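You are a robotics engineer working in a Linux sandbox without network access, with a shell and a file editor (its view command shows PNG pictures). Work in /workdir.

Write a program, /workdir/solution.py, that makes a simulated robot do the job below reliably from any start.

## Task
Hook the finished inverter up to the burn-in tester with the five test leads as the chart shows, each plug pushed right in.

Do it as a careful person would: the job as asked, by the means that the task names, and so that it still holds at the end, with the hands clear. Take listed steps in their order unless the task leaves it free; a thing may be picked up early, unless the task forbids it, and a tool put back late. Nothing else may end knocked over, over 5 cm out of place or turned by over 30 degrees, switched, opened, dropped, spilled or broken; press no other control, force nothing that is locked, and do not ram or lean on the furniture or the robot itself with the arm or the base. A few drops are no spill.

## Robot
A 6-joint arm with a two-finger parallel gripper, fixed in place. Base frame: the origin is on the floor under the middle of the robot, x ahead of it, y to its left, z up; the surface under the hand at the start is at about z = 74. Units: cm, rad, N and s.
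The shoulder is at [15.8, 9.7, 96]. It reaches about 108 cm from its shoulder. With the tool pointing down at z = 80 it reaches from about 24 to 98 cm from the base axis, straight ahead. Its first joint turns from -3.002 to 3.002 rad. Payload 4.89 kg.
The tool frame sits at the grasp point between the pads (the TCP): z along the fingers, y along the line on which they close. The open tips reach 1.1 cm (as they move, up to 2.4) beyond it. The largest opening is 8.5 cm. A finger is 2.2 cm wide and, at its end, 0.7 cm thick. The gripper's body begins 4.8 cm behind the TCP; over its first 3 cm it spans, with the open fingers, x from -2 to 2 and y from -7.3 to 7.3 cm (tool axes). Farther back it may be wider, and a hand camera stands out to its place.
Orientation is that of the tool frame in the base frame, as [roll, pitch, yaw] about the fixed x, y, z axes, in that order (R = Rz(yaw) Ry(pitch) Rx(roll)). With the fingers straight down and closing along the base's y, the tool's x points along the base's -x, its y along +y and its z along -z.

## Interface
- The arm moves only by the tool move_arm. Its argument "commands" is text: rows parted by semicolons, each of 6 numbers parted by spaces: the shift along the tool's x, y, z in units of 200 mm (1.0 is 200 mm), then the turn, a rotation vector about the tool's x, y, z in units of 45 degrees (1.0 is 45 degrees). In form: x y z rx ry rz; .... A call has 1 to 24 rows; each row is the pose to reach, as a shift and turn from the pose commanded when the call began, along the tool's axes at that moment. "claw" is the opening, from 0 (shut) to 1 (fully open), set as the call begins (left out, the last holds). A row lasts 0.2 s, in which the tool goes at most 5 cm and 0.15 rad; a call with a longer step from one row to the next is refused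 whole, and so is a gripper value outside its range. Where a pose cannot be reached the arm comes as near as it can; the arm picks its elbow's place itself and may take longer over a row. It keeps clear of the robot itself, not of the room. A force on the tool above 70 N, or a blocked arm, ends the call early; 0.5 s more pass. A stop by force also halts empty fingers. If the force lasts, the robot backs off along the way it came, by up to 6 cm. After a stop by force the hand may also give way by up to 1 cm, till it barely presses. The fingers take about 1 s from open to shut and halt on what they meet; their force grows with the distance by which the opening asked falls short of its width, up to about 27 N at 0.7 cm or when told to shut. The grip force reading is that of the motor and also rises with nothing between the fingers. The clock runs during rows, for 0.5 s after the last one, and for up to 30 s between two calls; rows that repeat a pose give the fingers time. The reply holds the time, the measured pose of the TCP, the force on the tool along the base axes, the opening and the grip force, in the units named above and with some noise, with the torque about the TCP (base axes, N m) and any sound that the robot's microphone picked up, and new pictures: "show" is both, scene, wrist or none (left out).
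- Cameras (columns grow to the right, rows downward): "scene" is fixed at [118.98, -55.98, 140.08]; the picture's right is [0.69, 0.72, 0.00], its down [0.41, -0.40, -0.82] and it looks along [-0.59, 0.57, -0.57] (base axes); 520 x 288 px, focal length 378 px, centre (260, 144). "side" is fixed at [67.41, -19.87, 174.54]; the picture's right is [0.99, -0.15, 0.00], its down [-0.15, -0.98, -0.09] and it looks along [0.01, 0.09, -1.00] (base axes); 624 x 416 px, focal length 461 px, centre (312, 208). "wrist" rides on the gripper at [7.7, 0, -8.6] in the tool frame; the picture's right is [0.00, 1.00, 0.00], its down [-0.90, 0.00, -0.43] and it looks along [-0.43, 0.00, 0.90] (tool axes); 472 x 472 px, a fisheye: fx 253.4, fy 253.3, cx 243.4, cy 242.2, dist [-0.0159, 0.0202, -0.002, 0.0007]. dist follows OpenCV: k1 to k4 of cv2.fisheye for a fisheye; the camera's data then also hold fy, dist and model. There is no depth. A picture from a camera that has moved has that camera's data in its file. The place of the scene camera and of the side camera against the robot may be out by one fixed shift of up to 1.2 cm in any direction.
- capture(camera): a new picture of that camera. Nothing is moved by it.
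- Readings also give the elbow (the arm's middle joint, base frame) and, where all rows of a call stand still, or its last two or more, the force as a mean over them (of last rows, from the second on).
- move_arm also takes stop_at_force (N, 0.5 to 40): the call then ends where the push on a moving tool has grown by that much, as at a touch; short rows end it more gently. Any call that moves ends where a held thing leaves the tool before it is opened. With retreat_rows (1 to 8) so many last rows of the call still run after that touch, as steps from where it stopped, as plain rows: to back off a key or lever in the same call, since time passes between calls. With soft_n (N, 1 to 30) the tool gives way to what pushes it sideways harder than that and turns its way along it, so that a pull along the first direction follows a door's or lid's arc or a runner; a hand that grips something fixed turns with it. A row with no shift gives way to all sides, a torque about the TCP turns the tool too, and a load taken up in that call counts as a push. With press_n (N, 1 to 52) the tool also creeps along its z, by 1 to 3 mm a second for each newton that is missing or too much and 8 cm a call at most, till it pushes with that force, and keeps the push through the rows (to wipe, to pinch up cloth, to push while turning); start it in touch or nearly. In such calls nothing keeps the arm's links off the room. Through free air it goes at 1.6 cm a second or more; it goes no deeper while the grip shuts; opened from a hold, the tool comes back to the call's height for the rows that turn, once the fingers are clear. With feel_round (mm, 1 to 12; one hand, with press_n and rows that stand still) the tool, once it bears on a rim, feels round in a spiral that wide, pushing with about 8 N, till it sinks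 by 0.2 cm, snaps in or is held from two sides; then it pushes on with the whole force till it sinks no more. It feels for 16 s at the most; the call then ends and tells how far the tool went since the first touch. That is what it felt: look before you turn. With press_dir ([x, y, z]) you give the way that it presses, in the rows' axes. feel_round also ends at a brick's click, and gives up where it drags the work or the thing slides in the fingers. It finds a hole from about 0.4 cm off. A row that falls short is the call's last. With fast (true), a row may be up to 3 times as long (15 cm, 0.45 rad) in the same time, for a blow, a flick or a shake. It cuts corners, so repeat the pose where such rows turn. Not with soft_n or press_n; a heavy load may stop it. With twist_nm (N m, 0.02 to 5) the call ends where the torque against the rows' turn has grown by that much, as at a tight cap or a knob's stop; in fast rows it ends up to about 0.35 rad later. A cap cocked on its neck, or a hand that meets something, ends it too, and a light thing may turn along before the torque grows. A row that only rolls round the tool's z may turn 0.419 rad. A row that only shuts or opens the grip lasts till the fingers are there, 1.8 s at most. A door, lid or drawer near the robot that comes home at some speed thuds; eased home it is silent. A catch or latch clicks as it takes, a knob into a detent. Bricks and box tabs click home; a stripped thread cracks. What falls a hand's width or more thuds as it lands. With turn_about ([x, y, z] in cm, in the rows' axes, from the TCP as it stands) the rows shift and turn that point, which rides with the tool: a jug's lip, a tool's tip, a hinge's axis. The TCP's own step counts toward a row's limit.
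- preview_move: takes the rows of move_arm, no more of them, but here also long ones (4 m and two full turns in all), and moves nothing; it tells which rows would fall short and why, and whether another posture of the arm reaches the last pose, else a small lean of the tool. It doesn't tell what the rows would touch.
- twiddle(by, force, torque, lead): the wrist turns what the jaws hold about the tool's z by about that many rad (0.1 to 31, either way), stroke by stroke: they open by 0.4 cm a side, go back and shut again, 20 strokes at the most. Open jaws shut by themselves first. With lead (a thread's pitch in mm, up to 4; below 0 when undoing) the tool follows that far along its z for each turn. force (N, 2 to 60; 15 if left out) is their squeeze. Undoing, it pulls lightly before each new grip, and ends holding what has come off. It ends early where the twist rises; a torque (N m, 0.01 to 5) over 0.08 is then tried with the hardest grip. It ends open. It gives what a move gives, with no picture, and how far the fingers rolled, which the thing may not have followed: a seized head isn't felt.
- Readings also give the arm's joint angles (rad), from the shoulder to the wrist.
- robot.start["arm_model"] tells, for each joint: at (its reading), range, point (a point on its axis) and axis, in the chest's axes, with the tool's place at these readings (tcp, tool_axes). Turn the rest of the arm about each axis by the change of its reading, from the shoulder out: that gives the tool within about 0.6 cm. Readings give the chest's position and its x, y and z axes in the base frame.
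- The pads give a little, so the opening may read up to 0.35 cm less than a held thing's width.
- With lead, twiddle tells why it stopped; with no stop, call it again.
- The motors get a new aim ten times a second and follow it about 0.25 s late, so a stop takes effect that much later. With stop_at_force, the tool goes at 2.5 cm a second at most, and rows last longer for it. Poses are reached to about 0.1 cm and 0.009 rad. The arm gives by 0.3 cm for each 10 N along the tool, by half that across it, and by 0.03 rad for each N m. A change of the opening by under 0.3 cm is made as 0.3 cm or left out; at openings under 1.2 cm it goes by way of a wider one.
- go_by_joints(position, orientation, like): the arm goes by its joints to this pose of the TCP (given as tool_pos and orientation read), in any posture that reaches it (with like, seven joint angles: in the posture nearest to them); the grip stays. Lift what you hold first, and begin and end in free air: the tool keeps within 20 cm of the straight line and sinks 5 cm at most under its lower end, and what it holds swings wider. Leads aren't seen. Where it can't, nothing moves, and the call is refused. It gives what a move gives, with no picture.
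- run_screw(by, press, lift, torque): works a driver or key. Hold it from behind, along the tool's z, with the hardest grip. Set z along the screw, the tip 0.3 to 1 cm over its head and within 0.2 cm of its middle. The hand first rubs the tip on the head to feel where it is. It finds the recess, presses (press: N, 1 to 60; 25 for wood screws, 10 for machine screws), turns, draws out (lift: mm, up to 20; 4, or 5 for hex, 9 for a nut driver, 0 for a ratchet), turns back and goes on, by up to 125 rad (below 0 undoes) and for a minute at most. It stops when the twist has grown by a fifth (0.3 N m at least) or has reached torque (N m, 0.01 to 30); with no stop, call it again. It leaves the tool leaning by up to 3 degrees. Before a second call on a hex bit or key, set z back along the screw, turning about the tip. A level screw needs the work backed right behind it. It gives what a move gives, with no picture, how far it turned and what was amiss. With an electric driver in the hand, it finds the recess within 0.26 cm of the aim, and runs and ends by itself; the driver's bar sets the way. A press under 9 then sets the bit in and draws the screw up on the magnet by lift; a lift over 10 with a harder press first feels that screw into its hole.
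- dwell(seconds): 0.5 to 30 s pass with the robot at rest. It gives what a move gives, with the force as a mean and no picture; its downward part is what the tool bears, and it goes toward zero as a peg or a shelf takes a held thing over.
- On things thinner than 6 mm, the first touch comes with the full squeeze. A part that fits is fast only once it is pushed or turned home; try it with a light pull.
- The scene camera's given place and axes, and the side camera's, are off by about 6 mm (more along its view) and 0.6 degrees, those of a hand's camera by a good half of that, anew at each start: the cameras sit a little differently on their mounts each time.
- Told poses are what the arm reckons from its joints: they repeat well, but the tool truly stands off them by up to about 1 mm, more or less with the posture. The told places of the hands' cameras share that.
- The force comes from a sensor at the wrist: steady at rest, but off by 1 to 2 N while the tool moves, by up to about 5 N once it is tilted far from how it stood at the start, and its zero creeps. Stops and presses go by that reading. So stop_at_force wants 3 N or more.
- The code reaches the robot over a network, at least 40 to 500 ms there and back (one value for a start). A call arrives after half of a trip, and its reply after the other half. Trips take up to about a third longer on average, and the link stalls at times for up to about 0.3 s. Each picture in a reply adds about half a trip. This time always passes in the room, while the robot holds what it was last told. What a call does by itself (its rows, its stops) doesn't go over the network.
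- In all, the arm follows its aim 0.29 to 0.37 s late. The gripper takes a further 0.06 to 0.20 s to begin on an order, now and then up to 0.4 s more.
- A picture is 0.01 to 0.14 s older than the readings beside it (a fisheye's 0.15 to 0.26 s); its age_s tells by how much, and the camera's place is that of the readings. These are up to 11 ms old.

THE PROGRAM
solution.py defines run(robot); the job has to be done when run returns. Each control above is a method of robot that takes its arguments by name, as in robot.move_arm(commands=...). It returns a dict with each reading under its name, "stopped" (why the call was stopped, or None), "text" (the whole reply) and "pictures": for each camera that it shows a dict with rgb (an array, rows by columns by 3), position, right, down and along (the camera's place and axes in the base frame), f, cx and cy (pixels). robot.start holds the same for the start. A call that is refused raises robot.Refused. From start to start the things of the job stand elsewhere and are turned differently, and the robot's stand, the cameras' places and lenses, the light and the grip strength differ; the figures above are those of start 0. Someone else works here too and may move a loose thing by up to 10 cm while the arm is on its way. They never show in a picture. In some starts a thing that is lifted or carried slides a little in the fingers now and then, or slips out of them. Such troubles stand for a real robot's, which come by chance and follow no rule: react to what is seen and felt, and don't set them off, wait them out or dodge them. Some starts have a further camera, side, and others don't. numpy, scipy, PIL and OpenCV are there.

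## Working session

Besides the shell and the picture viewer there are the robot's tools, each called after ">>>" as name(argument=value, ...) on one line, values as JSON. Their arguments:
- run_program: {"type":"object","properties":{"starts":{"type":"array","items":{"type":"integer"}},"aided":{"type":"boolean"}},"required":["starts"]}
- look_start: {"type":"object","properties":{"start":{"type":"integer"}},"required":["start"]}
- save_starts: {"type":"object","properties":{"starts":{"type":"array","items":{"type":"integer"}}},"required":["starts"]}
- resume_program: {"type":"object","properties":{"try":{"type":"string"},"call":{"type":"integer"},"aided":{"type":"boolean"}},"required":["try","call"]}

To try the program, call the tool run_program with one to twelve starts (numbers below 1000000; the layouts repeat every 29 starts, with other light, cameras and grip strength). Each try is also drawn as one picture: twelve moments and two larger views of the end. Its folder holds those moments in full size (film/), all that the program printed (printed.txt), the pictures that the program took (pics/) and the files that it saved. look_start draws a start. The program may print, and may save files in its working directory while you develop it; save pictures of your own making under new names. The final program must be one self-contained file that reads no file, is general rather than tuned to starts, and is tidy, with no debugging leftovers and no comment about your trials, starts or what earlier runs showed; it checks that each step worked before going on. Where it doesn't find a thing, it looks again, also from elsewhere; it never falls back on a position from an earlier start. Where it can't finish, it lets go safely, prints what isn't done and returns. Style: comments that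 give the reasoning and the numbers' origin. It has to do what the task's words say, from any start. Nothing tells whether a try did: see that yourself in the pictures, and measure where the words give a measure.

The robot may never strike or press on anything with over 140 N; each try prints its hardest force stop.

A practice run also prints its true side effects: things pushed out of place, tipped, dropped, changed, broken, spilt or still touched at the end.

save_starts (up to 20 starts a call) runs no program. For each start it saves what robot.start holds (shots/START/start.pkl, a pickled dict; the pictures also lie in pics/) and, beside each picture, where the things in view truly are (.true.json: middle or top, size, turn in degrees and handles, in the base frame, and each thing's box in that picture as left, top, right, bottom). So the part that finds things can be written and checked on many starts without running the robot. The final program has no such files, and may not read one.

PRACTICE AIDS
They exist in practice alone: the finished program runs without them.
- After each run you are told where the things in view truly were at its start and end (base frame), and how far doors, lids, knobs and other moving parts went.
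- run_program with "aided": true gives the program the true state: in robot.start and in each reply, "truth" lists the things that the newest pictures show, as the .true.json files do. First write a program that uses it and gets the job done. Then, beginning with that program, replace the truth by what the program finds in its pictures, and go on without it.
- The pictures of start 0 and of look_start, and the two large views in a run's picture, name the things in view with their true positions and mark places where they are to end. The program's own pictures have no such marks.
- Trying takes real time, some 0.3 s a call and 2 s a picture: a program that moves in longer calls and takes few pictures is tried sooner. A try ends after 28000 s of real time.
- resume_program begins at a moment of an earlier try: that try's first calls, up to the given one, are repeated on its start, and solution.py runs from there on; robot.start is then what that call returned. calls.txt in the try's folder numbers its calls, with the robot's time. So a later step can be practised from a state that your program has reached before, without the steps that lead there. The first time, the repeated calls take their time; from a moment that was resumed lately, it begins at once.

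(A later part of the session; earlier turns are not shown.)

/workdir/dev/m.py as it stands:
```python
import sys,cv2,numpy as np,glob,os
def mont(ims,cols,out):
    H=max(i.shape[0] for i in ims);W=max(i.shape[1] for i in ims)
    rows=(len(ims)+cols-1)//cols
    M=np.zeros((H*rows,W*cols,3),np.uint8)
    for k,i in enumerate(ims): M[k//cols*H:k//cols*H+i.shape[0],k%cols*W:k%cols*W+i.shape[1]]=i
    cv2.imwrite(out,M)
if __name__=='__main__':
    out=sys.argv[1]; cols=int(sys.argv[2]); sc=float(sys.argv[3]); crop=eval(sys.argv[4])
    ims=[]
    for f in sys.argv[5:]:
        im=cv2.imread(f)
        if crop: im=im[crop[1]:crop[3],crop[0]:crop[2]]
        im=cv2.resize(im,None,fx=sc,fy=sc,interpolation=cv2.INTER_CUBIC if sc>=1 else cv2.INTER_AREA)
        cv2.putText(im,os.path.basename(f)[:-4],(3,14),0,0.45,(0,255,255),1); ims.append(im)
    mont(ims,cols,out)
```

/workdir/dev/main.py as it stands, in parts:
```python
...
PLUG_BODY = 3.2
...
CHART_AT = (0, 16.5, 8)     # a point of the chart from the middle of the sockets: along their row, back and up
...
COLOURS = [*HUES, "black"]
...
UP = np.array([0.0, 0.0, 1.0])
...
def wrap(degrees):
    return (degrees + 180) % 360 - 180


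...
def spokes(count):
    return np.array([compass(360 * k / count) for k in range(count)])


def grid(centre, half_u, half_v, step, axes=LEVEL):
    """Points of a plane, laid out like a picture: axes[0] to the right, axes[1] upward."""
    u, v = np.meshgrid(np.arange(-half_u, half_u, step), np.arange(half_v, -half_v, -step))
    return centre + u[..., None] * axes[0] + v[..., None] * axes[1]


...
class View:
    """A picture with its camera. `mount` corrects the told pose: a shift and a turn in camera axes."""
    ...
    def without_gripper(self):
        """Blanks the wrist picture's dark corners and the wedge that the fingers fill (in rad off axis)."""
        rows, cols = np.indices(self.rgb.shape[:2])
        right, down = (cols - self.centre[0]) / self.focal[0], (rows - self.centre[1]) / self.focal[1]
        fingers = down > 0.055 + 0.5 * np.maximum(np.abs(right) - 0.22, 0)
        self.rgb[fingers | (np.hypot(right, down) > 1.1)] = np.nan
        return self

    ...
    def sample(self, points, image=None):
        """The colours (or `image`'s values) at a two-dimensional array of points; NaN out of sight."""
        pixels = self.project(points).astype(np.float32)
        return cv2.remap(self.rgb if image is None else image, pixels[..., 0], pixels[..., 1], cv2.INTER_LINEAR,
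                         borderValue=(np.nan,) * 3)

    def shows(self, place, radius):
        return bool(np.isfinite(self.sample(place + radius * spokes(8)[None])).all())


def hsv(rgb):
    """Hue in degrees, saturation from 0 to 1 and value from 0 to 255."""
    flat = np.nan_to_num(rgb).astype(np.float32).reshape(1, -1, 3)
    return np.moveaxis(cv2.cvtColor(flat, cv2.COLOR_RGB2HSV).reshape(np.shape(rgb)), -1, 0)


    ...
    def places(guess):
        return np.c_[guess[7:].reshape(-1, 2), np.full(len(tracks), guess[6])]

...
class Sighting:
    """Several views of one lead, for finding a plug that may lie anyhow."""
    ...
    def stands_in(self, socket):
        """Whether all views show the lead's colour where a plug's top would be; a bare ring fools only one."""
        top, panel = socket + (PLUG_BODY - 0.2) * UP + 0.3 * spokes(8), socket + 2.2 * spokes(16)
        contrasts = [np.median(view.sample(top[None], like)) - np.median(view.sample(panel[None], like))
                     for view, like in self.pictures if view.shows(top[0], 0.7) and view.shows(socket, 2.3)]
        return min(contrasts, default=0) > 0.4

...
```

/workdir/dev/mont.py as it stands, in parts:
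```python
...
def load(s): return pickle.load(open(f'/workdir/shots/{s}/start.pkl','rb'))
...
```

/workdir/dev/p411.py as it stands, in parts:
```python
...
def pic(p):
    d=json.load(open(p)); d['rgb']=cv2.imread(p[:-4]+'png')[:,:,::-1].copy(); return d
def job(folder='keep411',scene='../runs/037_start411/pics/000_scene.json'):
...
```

View /workdir/view/a.png

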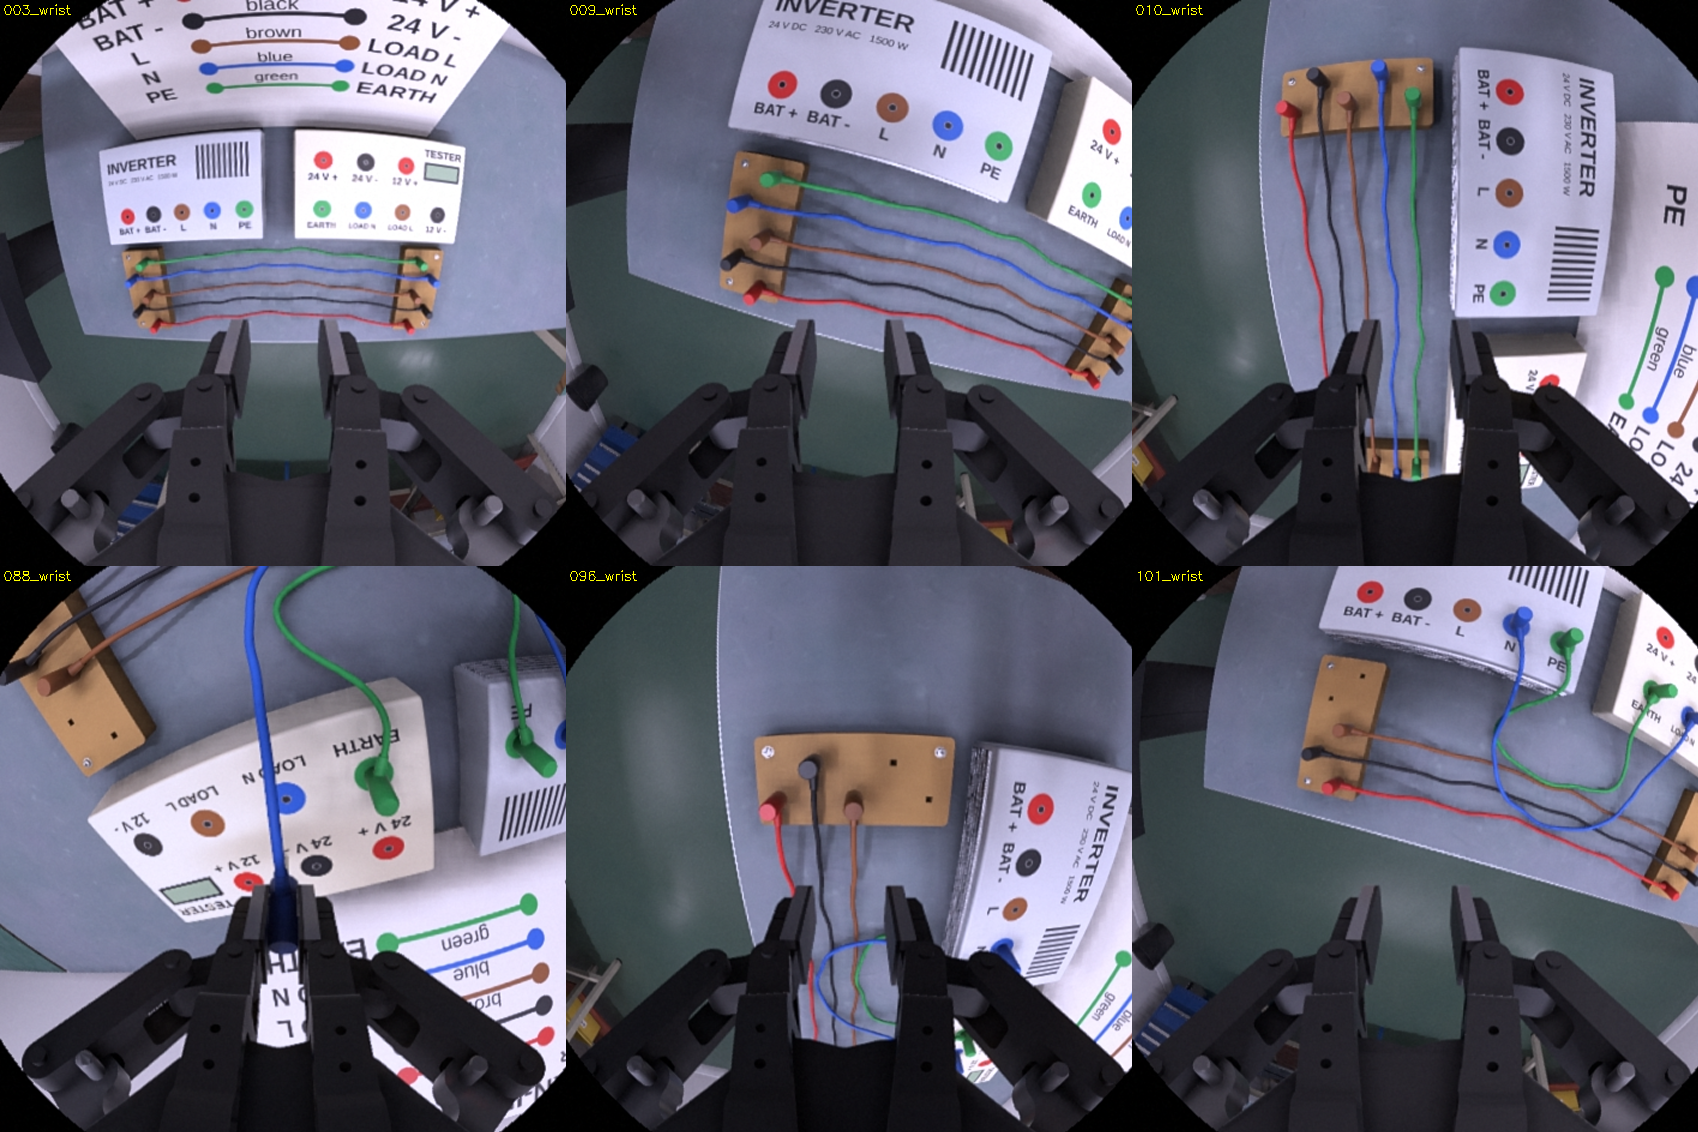

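```bash
cd /workdir/dev && cat > p463.py <<'EOF'
from p411 import *
F='../runs/053_start463/pics'
j=job(F,F+'/001_scene.json'); print(j.hues, j.centre)
def V(n): return View(pic(f'{F}/{n:03d}_wrist.json'),j.mount).without_gripper()
v=V(96); p=j.leads['brown'][0]
print('rack top hsv',np.median(hsv(v.sample((p.rack.top+0.3*spokes(8))[None])),-1).ravel())
print('rack side hsv',np.median(hsv(v.sample((p.rack.top-1.8*UP+0.2*spokes(8))[None])),-1).ravel())
print('wood hsv',np.median(hsv(v.sample((p.rack.top-3.2*UP+1.5*spokes(8))[None])),-1).ravel())
views=[V(n) for n in (216,217,218,219,220,222)]
for c in COLOURS:
  for p in j.leads[c]:
    s=Sighting(views,c,j.hues)
    top, panel = p.socket + (PLUG_BODY - 0.2) * UP + 0.3 * spokes(8), p.socket + 2.2 * spokes(16)
    print(c,p.box.name,s.stands_in(p.socket))
    for view,like in s.pictures:
        if view.shows(top[0], 0.7) and view.shows(p.socket, 2.3):
            print('   ',round(float(np.median(view.sample(top[None], like)) - np.median(view.sample(panel[None], like))),2), np.median(hsv(view.sample(top[None])),-1).ravel())
EOF
python p463.py; P=../runs/053_start463/pics; python m.py ../view/a.png 3 1.2 "None" $P/216_wrist.png $P/217_wrist.png $P/218_wrist.png $P/219_wrist.png $P/220_wrist.png $P/222_wrist.png
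```

```text
{'red': np.float32(357.6647), 'brown': np.float32(14.336731), 'green': np.float32(143.27289), 'blue': np.float32(225.86156)} [75.88 15.14 79.21]
rack top hsv [  5.17   0.33 139.58]
rack side hsv [12.23  0.47 84.83]
wood hsv [ 23.94   0.4  151.91]
red inverter True
    0.98 [356.02   0.73 173.75]
    0.99 [356.88   0.76 176.19]
red tester True
    0.99 [356.65   0.67 228.77]
    0.98 [355.93   0.66 230.78]
    0.97 [355.85   0.68 184.02]
brown inverter False
    0.92 [ 12.42   0.45 144.77]
    0.2 [  6.03   0.35 139.64]
    0.93 [ 12.6    0.47 138.65]
brown tester False
    0.97 [ 14.59   0.43 176.59]
    0.88 [ 16.73   0.48 160.8 ]
    0.31 [  7.64   0.35 152.2 ]
green inverter True
    1.0 [143.3    0.54 178.87]
    0.98 [147.5    0.44 194.52]
    1.0 [145.02   0.47 159.05]
green tester True
    1.0 [142.16   0.55 192.4 ]
    1.0 [143.26   0.5  189.23]
    0.99 [145.76   0.45 198.75]
    1.0 [143.13   0.55 173.67]
    0.99 [145.29   0.47 164.8 ]
blue inverter True
    1.0 [226.37   0.69 238.06]
    0.99 [228.14   0.59 250.01]
    1.0 [227.15   0.67 217.21]
blue tester True
    1.0 [226.03   0.63 232.94]
    1.0 [225.38   0.6  252.66]
    1.0 [225.97   0.68 248.84]
    0.99 [228.6    0.6  208.13]
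black inverter True
    2.0 [250.04   0.18  65.67]
    1.92 [249.11   0.19  69.03]
    2.18 [248.85   0.21  57.35]
black tester True
    2.0 [267.73   0.13  88.25]
    1.87 [255.88   0.17  79.28]
```

View /workdir/view/a.png

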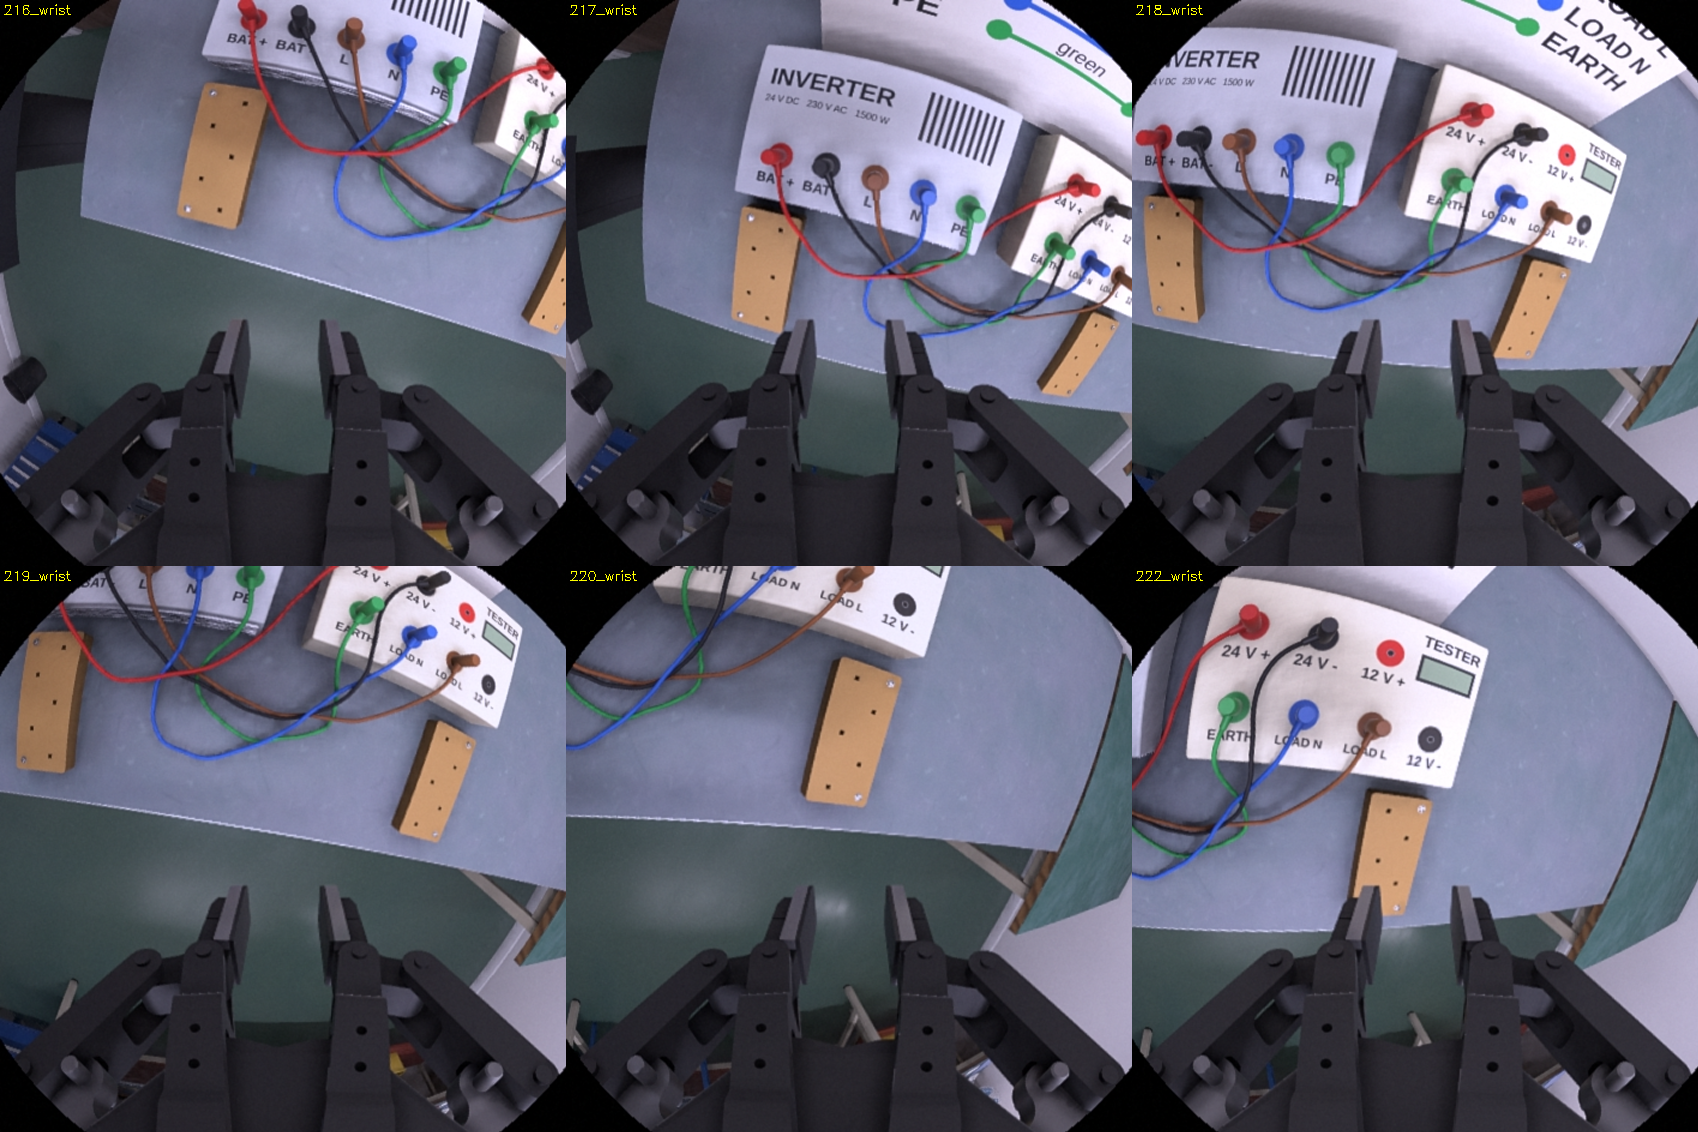

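```bash
cd /workdir && nproc && df -h . | tail -1 && for d in runs/*; do n=$(ls $d/pics 2>/dev/null | grep -c wrist.png); echo -n "$(basename $d):$n "; done; echo; cat dev/ed.py
```

```text
2
/dev/vda        252G  4.8G   77G   6% /
003_start0:0 004_start0:0 005_start14:0 005_start2:0 005_start23:0 005_start26:0 005_start4:0 005_start9:0 006_start1:0 006_start17:0 006_start27:0 006_start3:0 006_start31:0 006_start36:0 006_start7:0 006_start9:0 007_start100:0 007_start101:0 007_start102:0 007_start103:0 007_start104:0 007_start105:0 007_start106:0 007_start107:0 007_start108:0 007_start109:0 008_start200:0 008_start201:0 008_start202:0 008_start203:0 008_start204:0 009_start205:0 009_start206:0 009_start207:0 009_start208:0 009_start209:0 009_start210:0 010_start208:0 011_start208:0 012_start208:0 013_start211:0 013_start212:0 014_start213:0 014_start214:0 014_start215:0 014_start216:0 014_start217:0 014_start218:0 015_start211:0 015_start213:0 015_start215:0 015_start219:0 015_start220:0 015_start221:0 015_start222:0 015_start223:0 016_start213:0 017_start211:0 017_start215:0 017_start220:0 017_start222:0 017_start223:0 017_start224:0 017_start225:0 017_start226:0 018_start213:0 018_start215:0 018_start220:0 018_start222:0 018_start223:0 018_start224:0 018_start227:0 018_start228:0 019_start300:0 019_start301:0 019_start302:0 019_start303:0 019_start304:0 019_start305:0 019_start306:0 019_start307:0 019_start308:0 019_start309:0 019_start310:0 019_start311:0 020_start303:0 021_start308:0 022_start308:0 023_start303:0 024_start303:0 025_start303:0 026_start303:0 027_start308:0 028_start308:0 029_start300:0 030_start300:0 031_start215:0 031_start220:0 031_start227:0 031_start228:0 031_start312:0 031_start313:0 032_start101:0 032_start211:0 032_start213:0 032_start214:0 032_start215:0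 032_start220:0 032_start303:0 032_start308:0 032_start312:0 033_start228:0 033_start314:0 033_start315:0 033_start316:0 033_start317:0 033_start318:0 034_start314:0 035_start315:0 036_start314:0 036_start315:0 036_start317:0 036_start318:0 036_start319:0 036_start320:0 036_start321:0 036_start322:0 037_start400:36 037_start401:48 037_start402:36 037_start403:47 037_start404:36 037_start405:36 037_start406:58 037_start407:48 037_start408:36 037_start409:36 037_start410:49 037_start411:227 038_start319:48 038_start321:36 038_start400:36 038_start411:37 039_start411:4 040_start411:7 041_start411:8 042_start402:28 042_start405:41 042_start406:86 043_start401:61 043_start403:30 043_start407:112 043_start409:30 044_start420:36 044_start421:36 044_start422:36 044_start423:36 044_start424:36 044_start425:47 044_start426:36 044_start427:36 044_start428:36 044_start429:36 044_start430:36 044_start431:72 045_start420:10 046_start424:10 047_start425:2 048_start425:5 049_start431:4 050_start401:49 050_start407:124 050_start425:60 050_start431:74 051_start440:36 051_start441:36 051_start442:36 051_start443:36 051_start444:36 051_start445:36 051_start446:36 051_start447:36 051_start448:36 051_start449:36 051_start450:36 051_start451:36 052_start420:59 052_start424:60 053_start452:36 053_start453:36 053_start454:36 053_start455:36 053_start456:36 053_start457:36 053_start458:36 053_start459:36 053_start460:36 053_start461:36 053_start462:36 053_start463:160 
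class Ed:
    def __init__(self, f='main.py'): self.f=f; self.s=open(f).read()
    def rep(self, a, b):
        assert self.s.count(a) == 1, (self.s.count(a), a)
        self.s = self.s.replace(a, b)
    def between(self, a, b, new):
        assert self.s.count(a) == 1, (self.s.count(a), a)
        i = self.s.index(a); j = self.s.index(b, i)
        self.s = self.s[:i] + new + self.s[j:]
    def save(self): open('main.py','w').write(self.s)
```

```bash
cd /workdir/dev && cat > wb1.py <<'EOF'
from p411 import *
import pickle,sys,os
from multiprocessing import Pool
def one(d):
    F=d+'/pics'
    sc=sorted(glob.glob(F+'/*scene.json'))[-1]
    j=job(F,sc)
    ns=sorted(int(p.split('/')[-1][:3]) for p in glob.glob(F+'/*wrist.json'))
    def V(n): return View(pic(f'{F}/{n:03d}_wrist.json'),j.mount).without_gripper()
    sv=[V(n) for n in ns[1:9]]
    out={}
    # references
    for b in j.boxes:
        out[b.name]=np.nanmedian(np.concatenate([v.sample(b.places[:,None]+1.5*spokes(12)).reshape(-1,3) for v in sv]),0)
    out['chart']=np.nanmedian(sv[1].sample(grid(j.centre+CHART_AT@j.frame,8,6,0.5,j.chart_axes)).reshape(-1,3),0)
    for c in COLOURS:
        pl=np.array([p for b in j.boxes for p,cc in zip(b.places,b.colours) if cc==c])
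        out['ring'+c]=np.nanmedian(np.concatenate([v.sample(pl[:,None]+0.75*spokes(12)).reshape(-1,3) for v in sv]),0)
    out['grey']=np.nanmean(np.concatenate([v.rgb.reshape(-1,3) for v in sv]),0)
    tops=[];wood=[]
    for p in j.leads['brown']:
        for v in sv:
            if v.shows(p.rack.top,2):
                tops.append(np.median(v.sample((p.rack.top+0.25*spokes(8))[None])[0],0))
                wood.append(np.median(v.sample((p.rack.top-3.2*UP+1.4*spokes(16))[None])[0],0))
        for v in [V(n) for n in ns[-6:]]:
            t=p.socket+3.2*UP
            if v.shows(t,1): tops.append(np.median(v.sample((t+0.25*spokes(8))[None])[0],0))
    out['tops']=np.array(tops); out['wood']=np.array(wood)
    return d,out
if __name__=='__main__':
    ds=sorted(sum((glob.glob(f'../runs/{k}_*') for k in ('037','044','051','053')),[]))
    with Pool(2) as P: R=dict(P.map(one,ds))
    pickle.dump(R,open('wb1.pkl','wb'))
EOF
time OMP_NUM_THREADS=1 python wb1.py 2>&1 | tail -5
cat > wb2.py <<'EOF'
from p411 import *
import pickle
R=pickle.load(open('wb1.pkl','rb'))
def g(x): return x/x.mean()
for d,o in R.items():
    s=d[-3:]+' '
    for k in('inverter','tester','chart','ringblack'): s+=f' {o[k].round().astype(int)}'
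    for name,w in dict(none=np.ones(3),inv=g(o['inverter']),both=g(g(o['inverter'])+g(o['tester'])),chart=g(o['chart']),blk=g(o['ringblack'])).items():
        h0=hsv(o['ringbrown']/w)[0]; dh=wrap(hsv(o['tops']/w)[0]-h0); dw=np.nanmedian(wrap(hsv(o['wood']/w)[0]-h0))
        s+=f' | {name} {h0:.0f} {dh.min():.0f}..{dh.max():.0f} w{dw:.0f}'
    print(s)
EOF
python wb2.py
```

```text
400  [203 206 206] [232 231 214] [187 187 176] [65 64 61] | none 25 -4..-0 w7 | inv 24 -4..-0 w7 | both 24 -5..-0 w7 | chart 23 -6..-1 w7 | blk 25 -5..-0 w7
401  [200 196 194] [239 232 212] [221 216 205] [63 59 56] | none 23 -3..1 w7 | inv 24 -4..1 w7 | both 23 -4..1 w7 | chart 22 -4..1 w7 | blk 24 -4..2 w8
402  [190 186 183] [235 227 203] [223 213 198] [74 66 61] | none 22 -2..2 w9 | inv 23 -2..3 w9 | both 21 -3..3 w10 | chart 22 -3..3 w11 | blk 24 -3..3 w12
403  [180 185 190] [231 229 212] [168 172 167] [61 61 62] | none 21 -1..2 w11 | inv 21 -1..2 w10 | both 20 -2..2 w11 | chart 19 -2..2 w11 | blk 22 -1..2 w11
404  [186 184 197] [226 217 206] [182 177 178] [57 54 58] | none 19 -3..2 w11 | inv 21 -1..3 w11 | both 20 -3..3 w11 | chart 20 -3..3 w11 | blk 23 -1..3 w12
405  [177 178 186] [221 217 204] [183 182 180] [55 54 57] | none 21 -3..1 w8 | inv 22 -2..1 w8 | both 21 -4..1 w8 | chart 21 -4..1 w8 | blk 23 -2..2 w8
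406  [221 223 229] [251 246 233] [249 242 234] [70 68 70] | none 25 -5..-2 w5 | inv 25 -4..-2 w5 | both 25 -5..-2 w5 | chart 25 -6..-2 w6 | blk 27 -5..-2 w5
407  [184 187 192] [229 223 205] [177 175 171] [61 61 61] | none 22 -2..1 w9 | inv 22 -2..1 w9 | both 22 -3..1 w9 | chart 22 -3..1 w10 | blk 23 -2..1 w9
408  [212 214 209] [252 253 233] [222 219 203] [72 68 63] | none 25 -3..1 w8 | inv 24 -3..1 w8 | both 23 -4..1 w8 | chart 23 -5..1 w9 | blk 26 -4..1 w10
409  [190 189 197] [254 248 232] [234 229 226] [65 63 68] | none 19 -1..2 w12 | inv 21 -1..2 w11 | both 19 -2..3 w12 | chart 20 -2..3 w12 | blk 23 -0..3 w12
410  [222 224 231] [253 253 240] [227 226 218] [75 73 74] | none 23 -3..1 w10 | inv 23 -3..1 w9 | both 22 -3..1 w10 | chart 22 -4..1 w10 | blk 24 -3..1 w10
411  [201 202 204] [242 239 226] [202 201 192] [62 61 60] | none 22 -3..2 w9 | inv 23 -3..2 w9 | both 22 -3..2 w9 | chart 21 -4..2 w9 | blk 23 -3..2 w10
420  [186 193 203] [230 232 226] [191 193 194] [55 56 60] | none 24 -4..0 w9 | inv 24 -4..0 w8 | both 23 -4..0 w8 | chart 23 -4..0 w9 | blk 25 -3..0 w9
421  [185 197 209] [232 234 224] [179 188 189] [58 61 65] | none 22 -3..2 w12 | inv 21 -2..1 w10 | both 21 -3..2 w11 | chart 20 -3..1 w11 | blk 22 -2..2 w10
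422  [208 211 211] [253 254 245] [225 225 217] [71 68 64] | none 22 -1..3 w11 | inv 21 -1..3 w11 | both 21 -1..3 w11 | chart 21 -2..3 w11 | blk 22 -2..3 w13
423  [219 210 215] [255 248 231] [225 211 204] [74 69 71] | none 19 -4..2 w9 | inv 22 -3..3 w10 | both 20 -4..3 w9 | chart 21 -5..3 w10 | blk 22 -3..3 w10
424  [212 203 203] [246 237 223] [217 205 196] [69 63 62] | none 22 -4..2 w7 | inv 23 -4..2 w8 | both 23 -4..2 w8 | chart 23 -5..2 w8 | blk 25 -4..2 w9
425  [229 220 218] [255 252 230] [238 224 209] [70 66 65] | none 23 -4..0 w6 | inv 24 -4..0 w7 | both 23 -5..0 w6 | chart 24 -6..0 w7 | blk 25 -4..1 w7
426  [185 195 205] [242 251 245] [201 206 207] [67 68 72] | none 24 -4..1 w9 | inv 23 -3..1 w8 | both 22 -3..1 w8 | chart 23 -4..1 w9 | blk 25 -3..1 w9
427  [200 215 228] [247 254 249] [194 206 207] [65 67 70] | none 23 -3..4 w12 | inv 22 -2..3 w10 | both 21 -3..4 w11 | chart 21 -3..4 w10 | blk 23 -2..4 w11
428  [189 190 190] [243 238 215] [184 184 175] [60 58 57] | none 23 -3..1 w9 | inv 23 -3..1 w9 | both 22 -4..1 w9 | chart 21 -4..1 w9 | blk 24 -3..1 w9
429  [222 212 217] [255 253 238] [248 231 226] [81 73 74] | none 19 -3..3 w9 | inv 22 -3..3 w10 | both 19 -4..3 w10 | chart 21 -4..3 w11 | blk 23 -3..3 w12
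430  [174 179 190] [229 226 215] [206 209 207] [56 57 62] | none 21 -3..2 w11 | inv 22 -2..2 w10 | both 21 -3..2 w11 | chart 20 -4..2 w11 | blk 23 -2..2 w10
431  [192 199 210] [240 242 229] [216 220 219] [59 59 62] | none 21 -4..3 w11 | inv 22 -2..3 w10 | both 20 -4..3 w10 | chart 21 -4..3 w10 | blk 23 -2..4 w11
440  [207 202 204] [255 254 239] [244 235 224] [71 66 67] | none 20 -3..1 w8 | inv 22 -3..1 w8 | both 20 -3..1 w8 | chart 20 -4..1 w8 | blk 24 -2..2 w9
441  [194 190 186] [223 225 212] [208 202 192] [73 66 59] | none 23 -2..1 w8 | inv 23 -3..1 w8 | both 22 -3..1 w8 | chart 23 -3..1 w9 | blk 24 -4..1 w11
442  [212 219 228] [244 246 237] [215 219 216] [68 68 70] | none 21 -2..3 w12 | inv 22 -1..3 w10 | both 21 -2..3 w11 | chart 20 -2..3 w11 | blk 23 -1..3 w11
443  [208 208 209] [234 237 228] [211 210 200] [63 60 59] | none 23 -3..2 w9 | inv 23 -3..2 w9 | both 22 -3..2 w9 | chart 22 -4..2 w9 | blk 25 -3..2 w10
444  [216 217 227] [255 254 241] [210 208 205] [68 65 68] | none 21 -4..2 w9 | inv 22 -3..2 w9 | both 21 -4..2 w9 | chart 21 -4..2 w9 | blk 24 -3..2 w10
445  [210 207 216] [255 254 249] [209 203 200] [68 66 70] | none 21 -4..1 w7 | inv 23 -3..1 w7 | both 22 -4..1 w7 | chart 22 -4..1 w7 | blk 24 -3..1 w8
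446  [189 195 199] [232 234 213] [194 196 188] [57 58 58] | none 22 -1..3 w11 | inv 22 -1..2 w10 | both 20 -2..2 w10 | chart 21 -2..2 w11 | blk 22 -1..3 w10
447  [204 199 202] [244 239 221] [204 197 188] [74 68 66] | none 21 -3..2 w9 | inv 23 -3..2 w9 | both 21 -3..2 w9 | chart 21 -4..2 w10 | blk 24 -3..2 w11
448  [203 206 213] [255 254 249] [234 233 226] [68 67 70] | none 22 -4..2 w10 | inv 23 -3..2 w9 | both 22 -4..2 w10 | chart 22 -5..2 w10 | blk 24 -3..2 w10
449  [198 195 197] [250 242 220] [205 199 190] [66 61 62] | none 20 -1..3 w9 | inv 21 -0..3 w10 | both 20 -1..3 w10 | chart 20 -1..3 w10 | blk 24 -0..4 w11
450  [191 191 201] [239 235 228] [198 195 195] [62 61 63] | none 20 -2..3 w10 | inv 22 -1..3 w10 | both 21 -2..3 w10 | chart 21 -2..3 w10 | blk 22 -1..3 w10
451  [191 189 193] [248 238 219] [218 213 206] [57 54 57] | none 22 -4..2 w7 | inv 23 -3..2 w7 | both 22 -4..2 w7 | chart 22 -4..2 w7 | blk 25 -3..2 w8
452  [198 209 224] [241 246 243] [203 211 215] [64 67 70] | none 24 -7..0 w9 | inv 23 -5..0 w8 | both 23 -6..0 w8 | chart 23 -6..0 w8 | blk 24 -5..0 w8
453  [195 193 192] [249 237 217] [214 207 198] [61 59 58] | none 23 -3..1 w9 | inv 23 -3..1 w9 | both 22 -3..1 w10 | chart 22 -3..1 w10 | blk 25 -2..1 w10
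454  [198 196 200] [231 227 215] [201 197 190] [62 59 59] | none 22 -3..2 w9 | inv 23 -3..2 w9 | both 22 -3..2 w9 | chart 21 -4..2 w10 | blk 23 -3..2 w10
455  [198 201 201] [239 240 223] [205 205 192] [68 67 63] | none 24 -3..1 w9 | inv 24 -3..1 w8 | both 23 -3..1 w8 | chart 22 -3..1 w9 | blk 24 -3..1 w9
456  [232 231 227] [254 254 241] [225 223 208] [80 76 71] | none 24 -2..2 w9 | inv 23 -2..2 w9 | both 23 -3..2 w9 | chart 22 -4..2 w10 | blk 24 -3..3 w11
457  [216 217 221] [254 253 244] [228 224 218] [72 71 72] | none 22 -2..2 w9 | inv 22 -2..2 w9 | both 22 -3..2 w9 | chart 22 -3..2 w10 | blk 23 -2..2 w10
458  [214 210 220] [255 250 234] [213 204 205] [69 64 66] | none 18 -2..2 w10 | inv 20 -1..2 w10 | both 19 -2..2 w11 | chart 20 -2..2 w11 | blk 22 -1..3 w12
459  [173 179 188] [241 242 232] [191 194 197] [60 62 66] | none 22 -3..0 w9 | inv 22 -3..0 w8 | both 21 -3..0 w9 | chart 22 -3..0 w9 | blk 23 -2..1 w8
460  [233 231 239] [255 255 253] [227 222 218] [81 77 76] | none 23 -5..0 w7 | inv 25 -4..0 w7 | both 24 -5..0 w7 | chart 23 -6..0 w8 | blk 25 -5..0 w8
461  [207 206 205] [254 253 236] [238 234 223] [66 65 63] | none 21 -2..2 w9 | inv 21 -2..2 w9 | both 20 -2..2 w10 | chart 20 -2..2 w10 | blk 22 -2..2 w10
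462  [227 213 208] [254 241 219] [225 208 195] [77 68 61] | none 21 -3..1 w7 | inv 23 -3..2 w8 | both 22 -4..2 w8 | chart 23 -4..2 w9 | blk 24 -5..2 w10
463  [209 205 245] [255 254 255] [216 209 236] [67 62 77] | none 11 -3..5 w13 | inv 20 -0..3 w12 | both 16 -1..4 w12 | chart 18 -1..4 w13 | blk 23 0..4 w12
real	1m34.768s
user	3m0.340s
sys	0m2.527s
```

```bash
cd /workdir/dev && cat > wb3.py <<'EOF'
from p411 import *
import sys
def g(x): return x/x[1]
for d in sys.argv[1:]:
    F=glob.glob(f'../runs/{d}')[0]+'/pics'
    j=job(F,sorted(glob.glob(F+'/*scene.json'))[-1])
    ns=sorted(int(p.split('/')[-1][:3]) for p in glob.glob(F+'/*wrist.json'))
    print(d)
    for n in ns[:12]+ns[12:50:4]:
        p=pic(f'{F}/{n:03d}_wrist.json'); v=View(p,j.mount).without_gripper()
        inv=np.nanmedian(v.sample(j.boxes[0].places[:,None]+1.5*spokes(12)).reshape(-1,3),0)
        grip=p['rgb'][410:465,150:330].reshape(-1,3).mean(0)
        br=[hsv(np.nanmedian(v.sample((pl.socket+0.75*spokes(12))[None])[0],0))[0] for pl in j.leads['brown']]
        print(n,inv,g(inv),grip,g(grip),np.array(br))
EOF
python -W ignore wb3.py 053_start463 053_start462 053_start452
```

```text
053_start463
0 [nan nan nan] [nan nan nan] [20.81 18.96 23.34] [1.1  1.   1.23] [0. 0.]
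3 [224.33 222.32 254.54] [1.01 1.   1.14] [46.47 43.69 51.58] [1.06 1.   1.18] [10.53 12.74]
5 [216.77 214.91 253.04] [1.01 1.   1.18] [44.69 42.11 49.84] [1.06 1.   1.18] [13.19 14.09]
6 [154.25 150.19 177.32] [1.03 1.   1.18] [40.94 38.45 45.84] [1.06 1.   1.19] [0. 0.]
7 [196.61 194.12 230.8 ] [1.01 1.   1.19] [47.1  44.25 51.51] [1.06 1.   1.16] [ 0.   16.17]
9 [189.44 186.03 220.79] [1.02 1.   1.19] [37.59 35.49 42.22] [1.06 1.   1.19] [12.51  0.  ]
10 [182.2  179.95 214.12] [1.01 1.   1.19] [22.72 21.31 26.54] [1.07 1.   1.25] [14.7  0. ]
12 [nan nan nan] [nan nan nan] [28.2  27.1  32.47] [1.04 1.   1.2 ] [ 0.   15.41]
13 [193.76 193.39 231.28] [1.  1.  1.2] [27.13 26.11 31.28] [1.04 1.   1.2 ] [ 0.   16.69]
16 [230.81 228.62 254.98] [1.01 1.   1.12] [30.85 29.92 36.98] [1.03 1.   1.24] [12.79 14.64]
19 [169.81 166.74 198.75] [1.02 1.   1.19] [14.74 13.52 17.31] [1.09 1.   1.28] [0. 0.]
28 [171.08 169.23 203.42] [1.01 1.   1.2 ] [39.16 36.86 43.1 ] [1.06 1.   1.17] [12.49 16.41]
39 [nan nan nan] [nan nan nan] [29.23 27.63 32.66] [1.06 1.   1.18] [ 0.   13.93]
79 [nan nan nan] [nan nan nan] [26.76 25.28 30.17] [1.06 1.   1.19] [ 0.   15.22]
102 [194.93 193.88 232.64] [1.01 1.   1.2 ] [38.19 35.83 42.38] [1.07 1.   1.18] [11.3  15.55]
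107 [nan nan nan] [nan nan nan] [42.27 39.98 46.92] [1.06 1.   1.17] [ 0.   11.83]
113 [196.9  194.19 232.19] [1.01 1.   1.2 ] [35.78 33.78 40.47] [1.06 1.   1.2 ] [13.51  0.  ]
148 [nan nan nan] [nan nan nan] [26.07 24.57 29.62] [1.06 1.   1.21] [ 0.   15.35]
183 [nan nan nan] [nan nan nan] [22.79 21.85 26.75] [1.04 1.   1.22] [ 0.   15.69]
216 [162.94 158.78 188.87] [1.03 1.   1.19] [37.36 35.12 41.92] [1.06 1.   1.19] [11.34  0.  ]
220 [nan nan nan] [nan nan nan] [37.32 35.19 41.43] [1.06 1.   1.18] [ 0.   13.98]
226 [172.35 169.28 200.64] [1.02 1.   1.19] [45.57 42.76 49.94] [1.07 1.   1.17] [ 8.16 10.9 ]
053_start462
0 [255.   253.62 252.07] [1.01 1.   0.99] [32.95 29.75 27.35] [1.11 1.   0.92] [22.55  0.  ]
3 [229.93 216.32 211.17] [1.06 1.   0.98] [44.72 39.42 36.47] [1.13 1.   0.93] [20.54 22.72]
5 [244.32 230.04 224.92] [1.06 1.   0.98] [47.92 42.5  39.29] [1.13 1.   0.92] [20.46 22.29]
6 [179.27 165.34 160.06] [1.08 1.   0.97] [49.19 43.63 40.59] [1.13 1.   0.93] [0. 0.]
7 [201.93 189.75 185.25] [1.06 1.   0.98] [44.   38.91 35.34] [1.13 1.   0.91] [ 0.  22.5]
9 [200.8  188.29 183.6 ] [1.07 1.   0.98] [37.99 33.47 30.62] [1.14 1.   0.92] [20.29  0.  ]
10 [226.8  213.68 208.15] [1.06 1.   0.97] [26.91 23.56 21.53] [1.14 1.   0.91] [20.04  0.  ]
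11 [nan nan nan] [nan nan nan] [30.58 27.44 24.62] [1.11 1.   0.9 ] [ 0.  21.1]
13 [202.23 191.17 186.04] [1.06 1.   0.97] [23.95 21.35 19.16] [1.12 1.   0.9 ] [ 0.   21.98]
15 [222.17 209.57 204.57] [1.06 1.   0.98] [28.38 25.7  24.  ] [1.1  1.   0.93] [20.63 22.71]
18 [185.88 173.6  169.38] [1.07 1.   0.98] [17.73 15.18 13.55] [1.17 1.   0.89] [0. 0.]
27 [226.57 212.98 208.4 ] [1.06 1.   0.98] [48.59 42.95 39.08] [1.13 1.   0.91] [19.34 22.82]
38 [nan nan nan] [nan nan nan] [33.28 29.38 26.1 ] [1.13 1.   0.89] [ 0.   20.22]
91 [nan nan nan] [nan nan nan] [28.02 24.62 21.8 ] [1.14 1.   0.89] [ 0.   20.68]
125 [nan nan nan] [nan nan nan] [28.11 24.73 22.28] [1.14 1.   0.9 ] [ 0.   20.56]
159 [250.91 235.34 230.79] [1.07 1.   0.98] [21.44 18.97 17.34] [1.13 1.   0.91] [21.29  0.  ]
193 [203.3  191.44 186.92] [1.06 1.   0.98] [19.61 17.19 15.42] [1.14 1.   0.9 ] [20.7  0. ]
213 [165.08 153.16 150.57] [1.08 1.   0.98] [43.39 38.27 34.84] [1.13 1.   0.91] [19.02 21.54]
053_start452
0 [214.71 225.36 238.43] [0.95 1.   1.06] [13.97 15.14 16.44] [0.92 1.   1.09] [0. 0.]
3 [219.22 232.44 247.91] [0.94 1.   1.07] [41.06 42.57 44.64] [0.96 1.   1.05] [23.25 23.31]
5 [200.24 213.73 229.44] [0.94 1.   1.07] [36.86 38.47 40.27] [0.96 1.   1.05] [21.42 24.12]
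6 [158.69 162.88 173.73] [0.97 1.   1.07] [40.56 41.98 43.91] [0.97 1.   1.05] [0. 0.]
7 [200.   212.79 228.27] [0.94 1.   1.07] [39.76 41.48 42.51] [0.96 1.   1.02] [ 0.   23.59]
9 [190.99 203.34 216.4 ] [0.94 1.   1.06] [31.02 32.41 33.75] [0.96 1.   1.04] [20.38  0.  ]
10 [160.59 171.57 184.4 ] [0.94 1.   1.07] [14.12 15.38 16.79] [0.92 1.   1.09] [22.53  0.  ]
11 [nan nan nan] [nan nan nan] [23.09 24.93 26.09] [0.93 1.   1.05] [ 0.   23.21]
13 [185.39 199.55 217.4 ] [0.93 1.   1.09] [24.4  26.27 27.88] [0.93 1.   1.06] [ 0.   24.98]
15 [212.49 226.74 241.48] [0.94 1.   1.07] [28.74 31.12 33.65] [0.92 1.   1.08] [20.78 24.87]
18 [178.81 189.19 201.42] [0.95 1.   1.06] [13.68 14.9  16.18] [0.92 1.   1.09] [0. 0.]
27 [164.32 178.06 193.56] [0.92 1.   1.09] [32.74 34.09 35.28] [0.96 1.   1.03] [20.94 24.27]
38 [nan nan nan] [nan nan nan] [30.99 32.51 33.43] [0.95 1.   1.03] [ 0.   21.45]
75 [nan nan nan] [nan nan nan] [23.25 24.52 25.44] [0.95 1.   1.04] [ 0.   22.23]
113 [nan nan nan] [nan nan nan] [25.81 27.46 28.71] [0.94 1.   1.05] [ 0.   22.04]
146 [202.44 214.13 230.15] [0.95 1.   1.07] [13.67 15.34 16.78] [0.89 1.   1.09] [19.29  0.  ]
181 [177.89 191.54 207.68] [0.93 1.   1.08] [15.76 17.38 18.73] [0.91 1.   1.08] [17.59  0.  ]
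199 [142.94 151.63 164.1 ] [0.94 1.   1.08] [32.59 34.13 35.35] [0.95 1.   1.04] [21.39 20.57]
```

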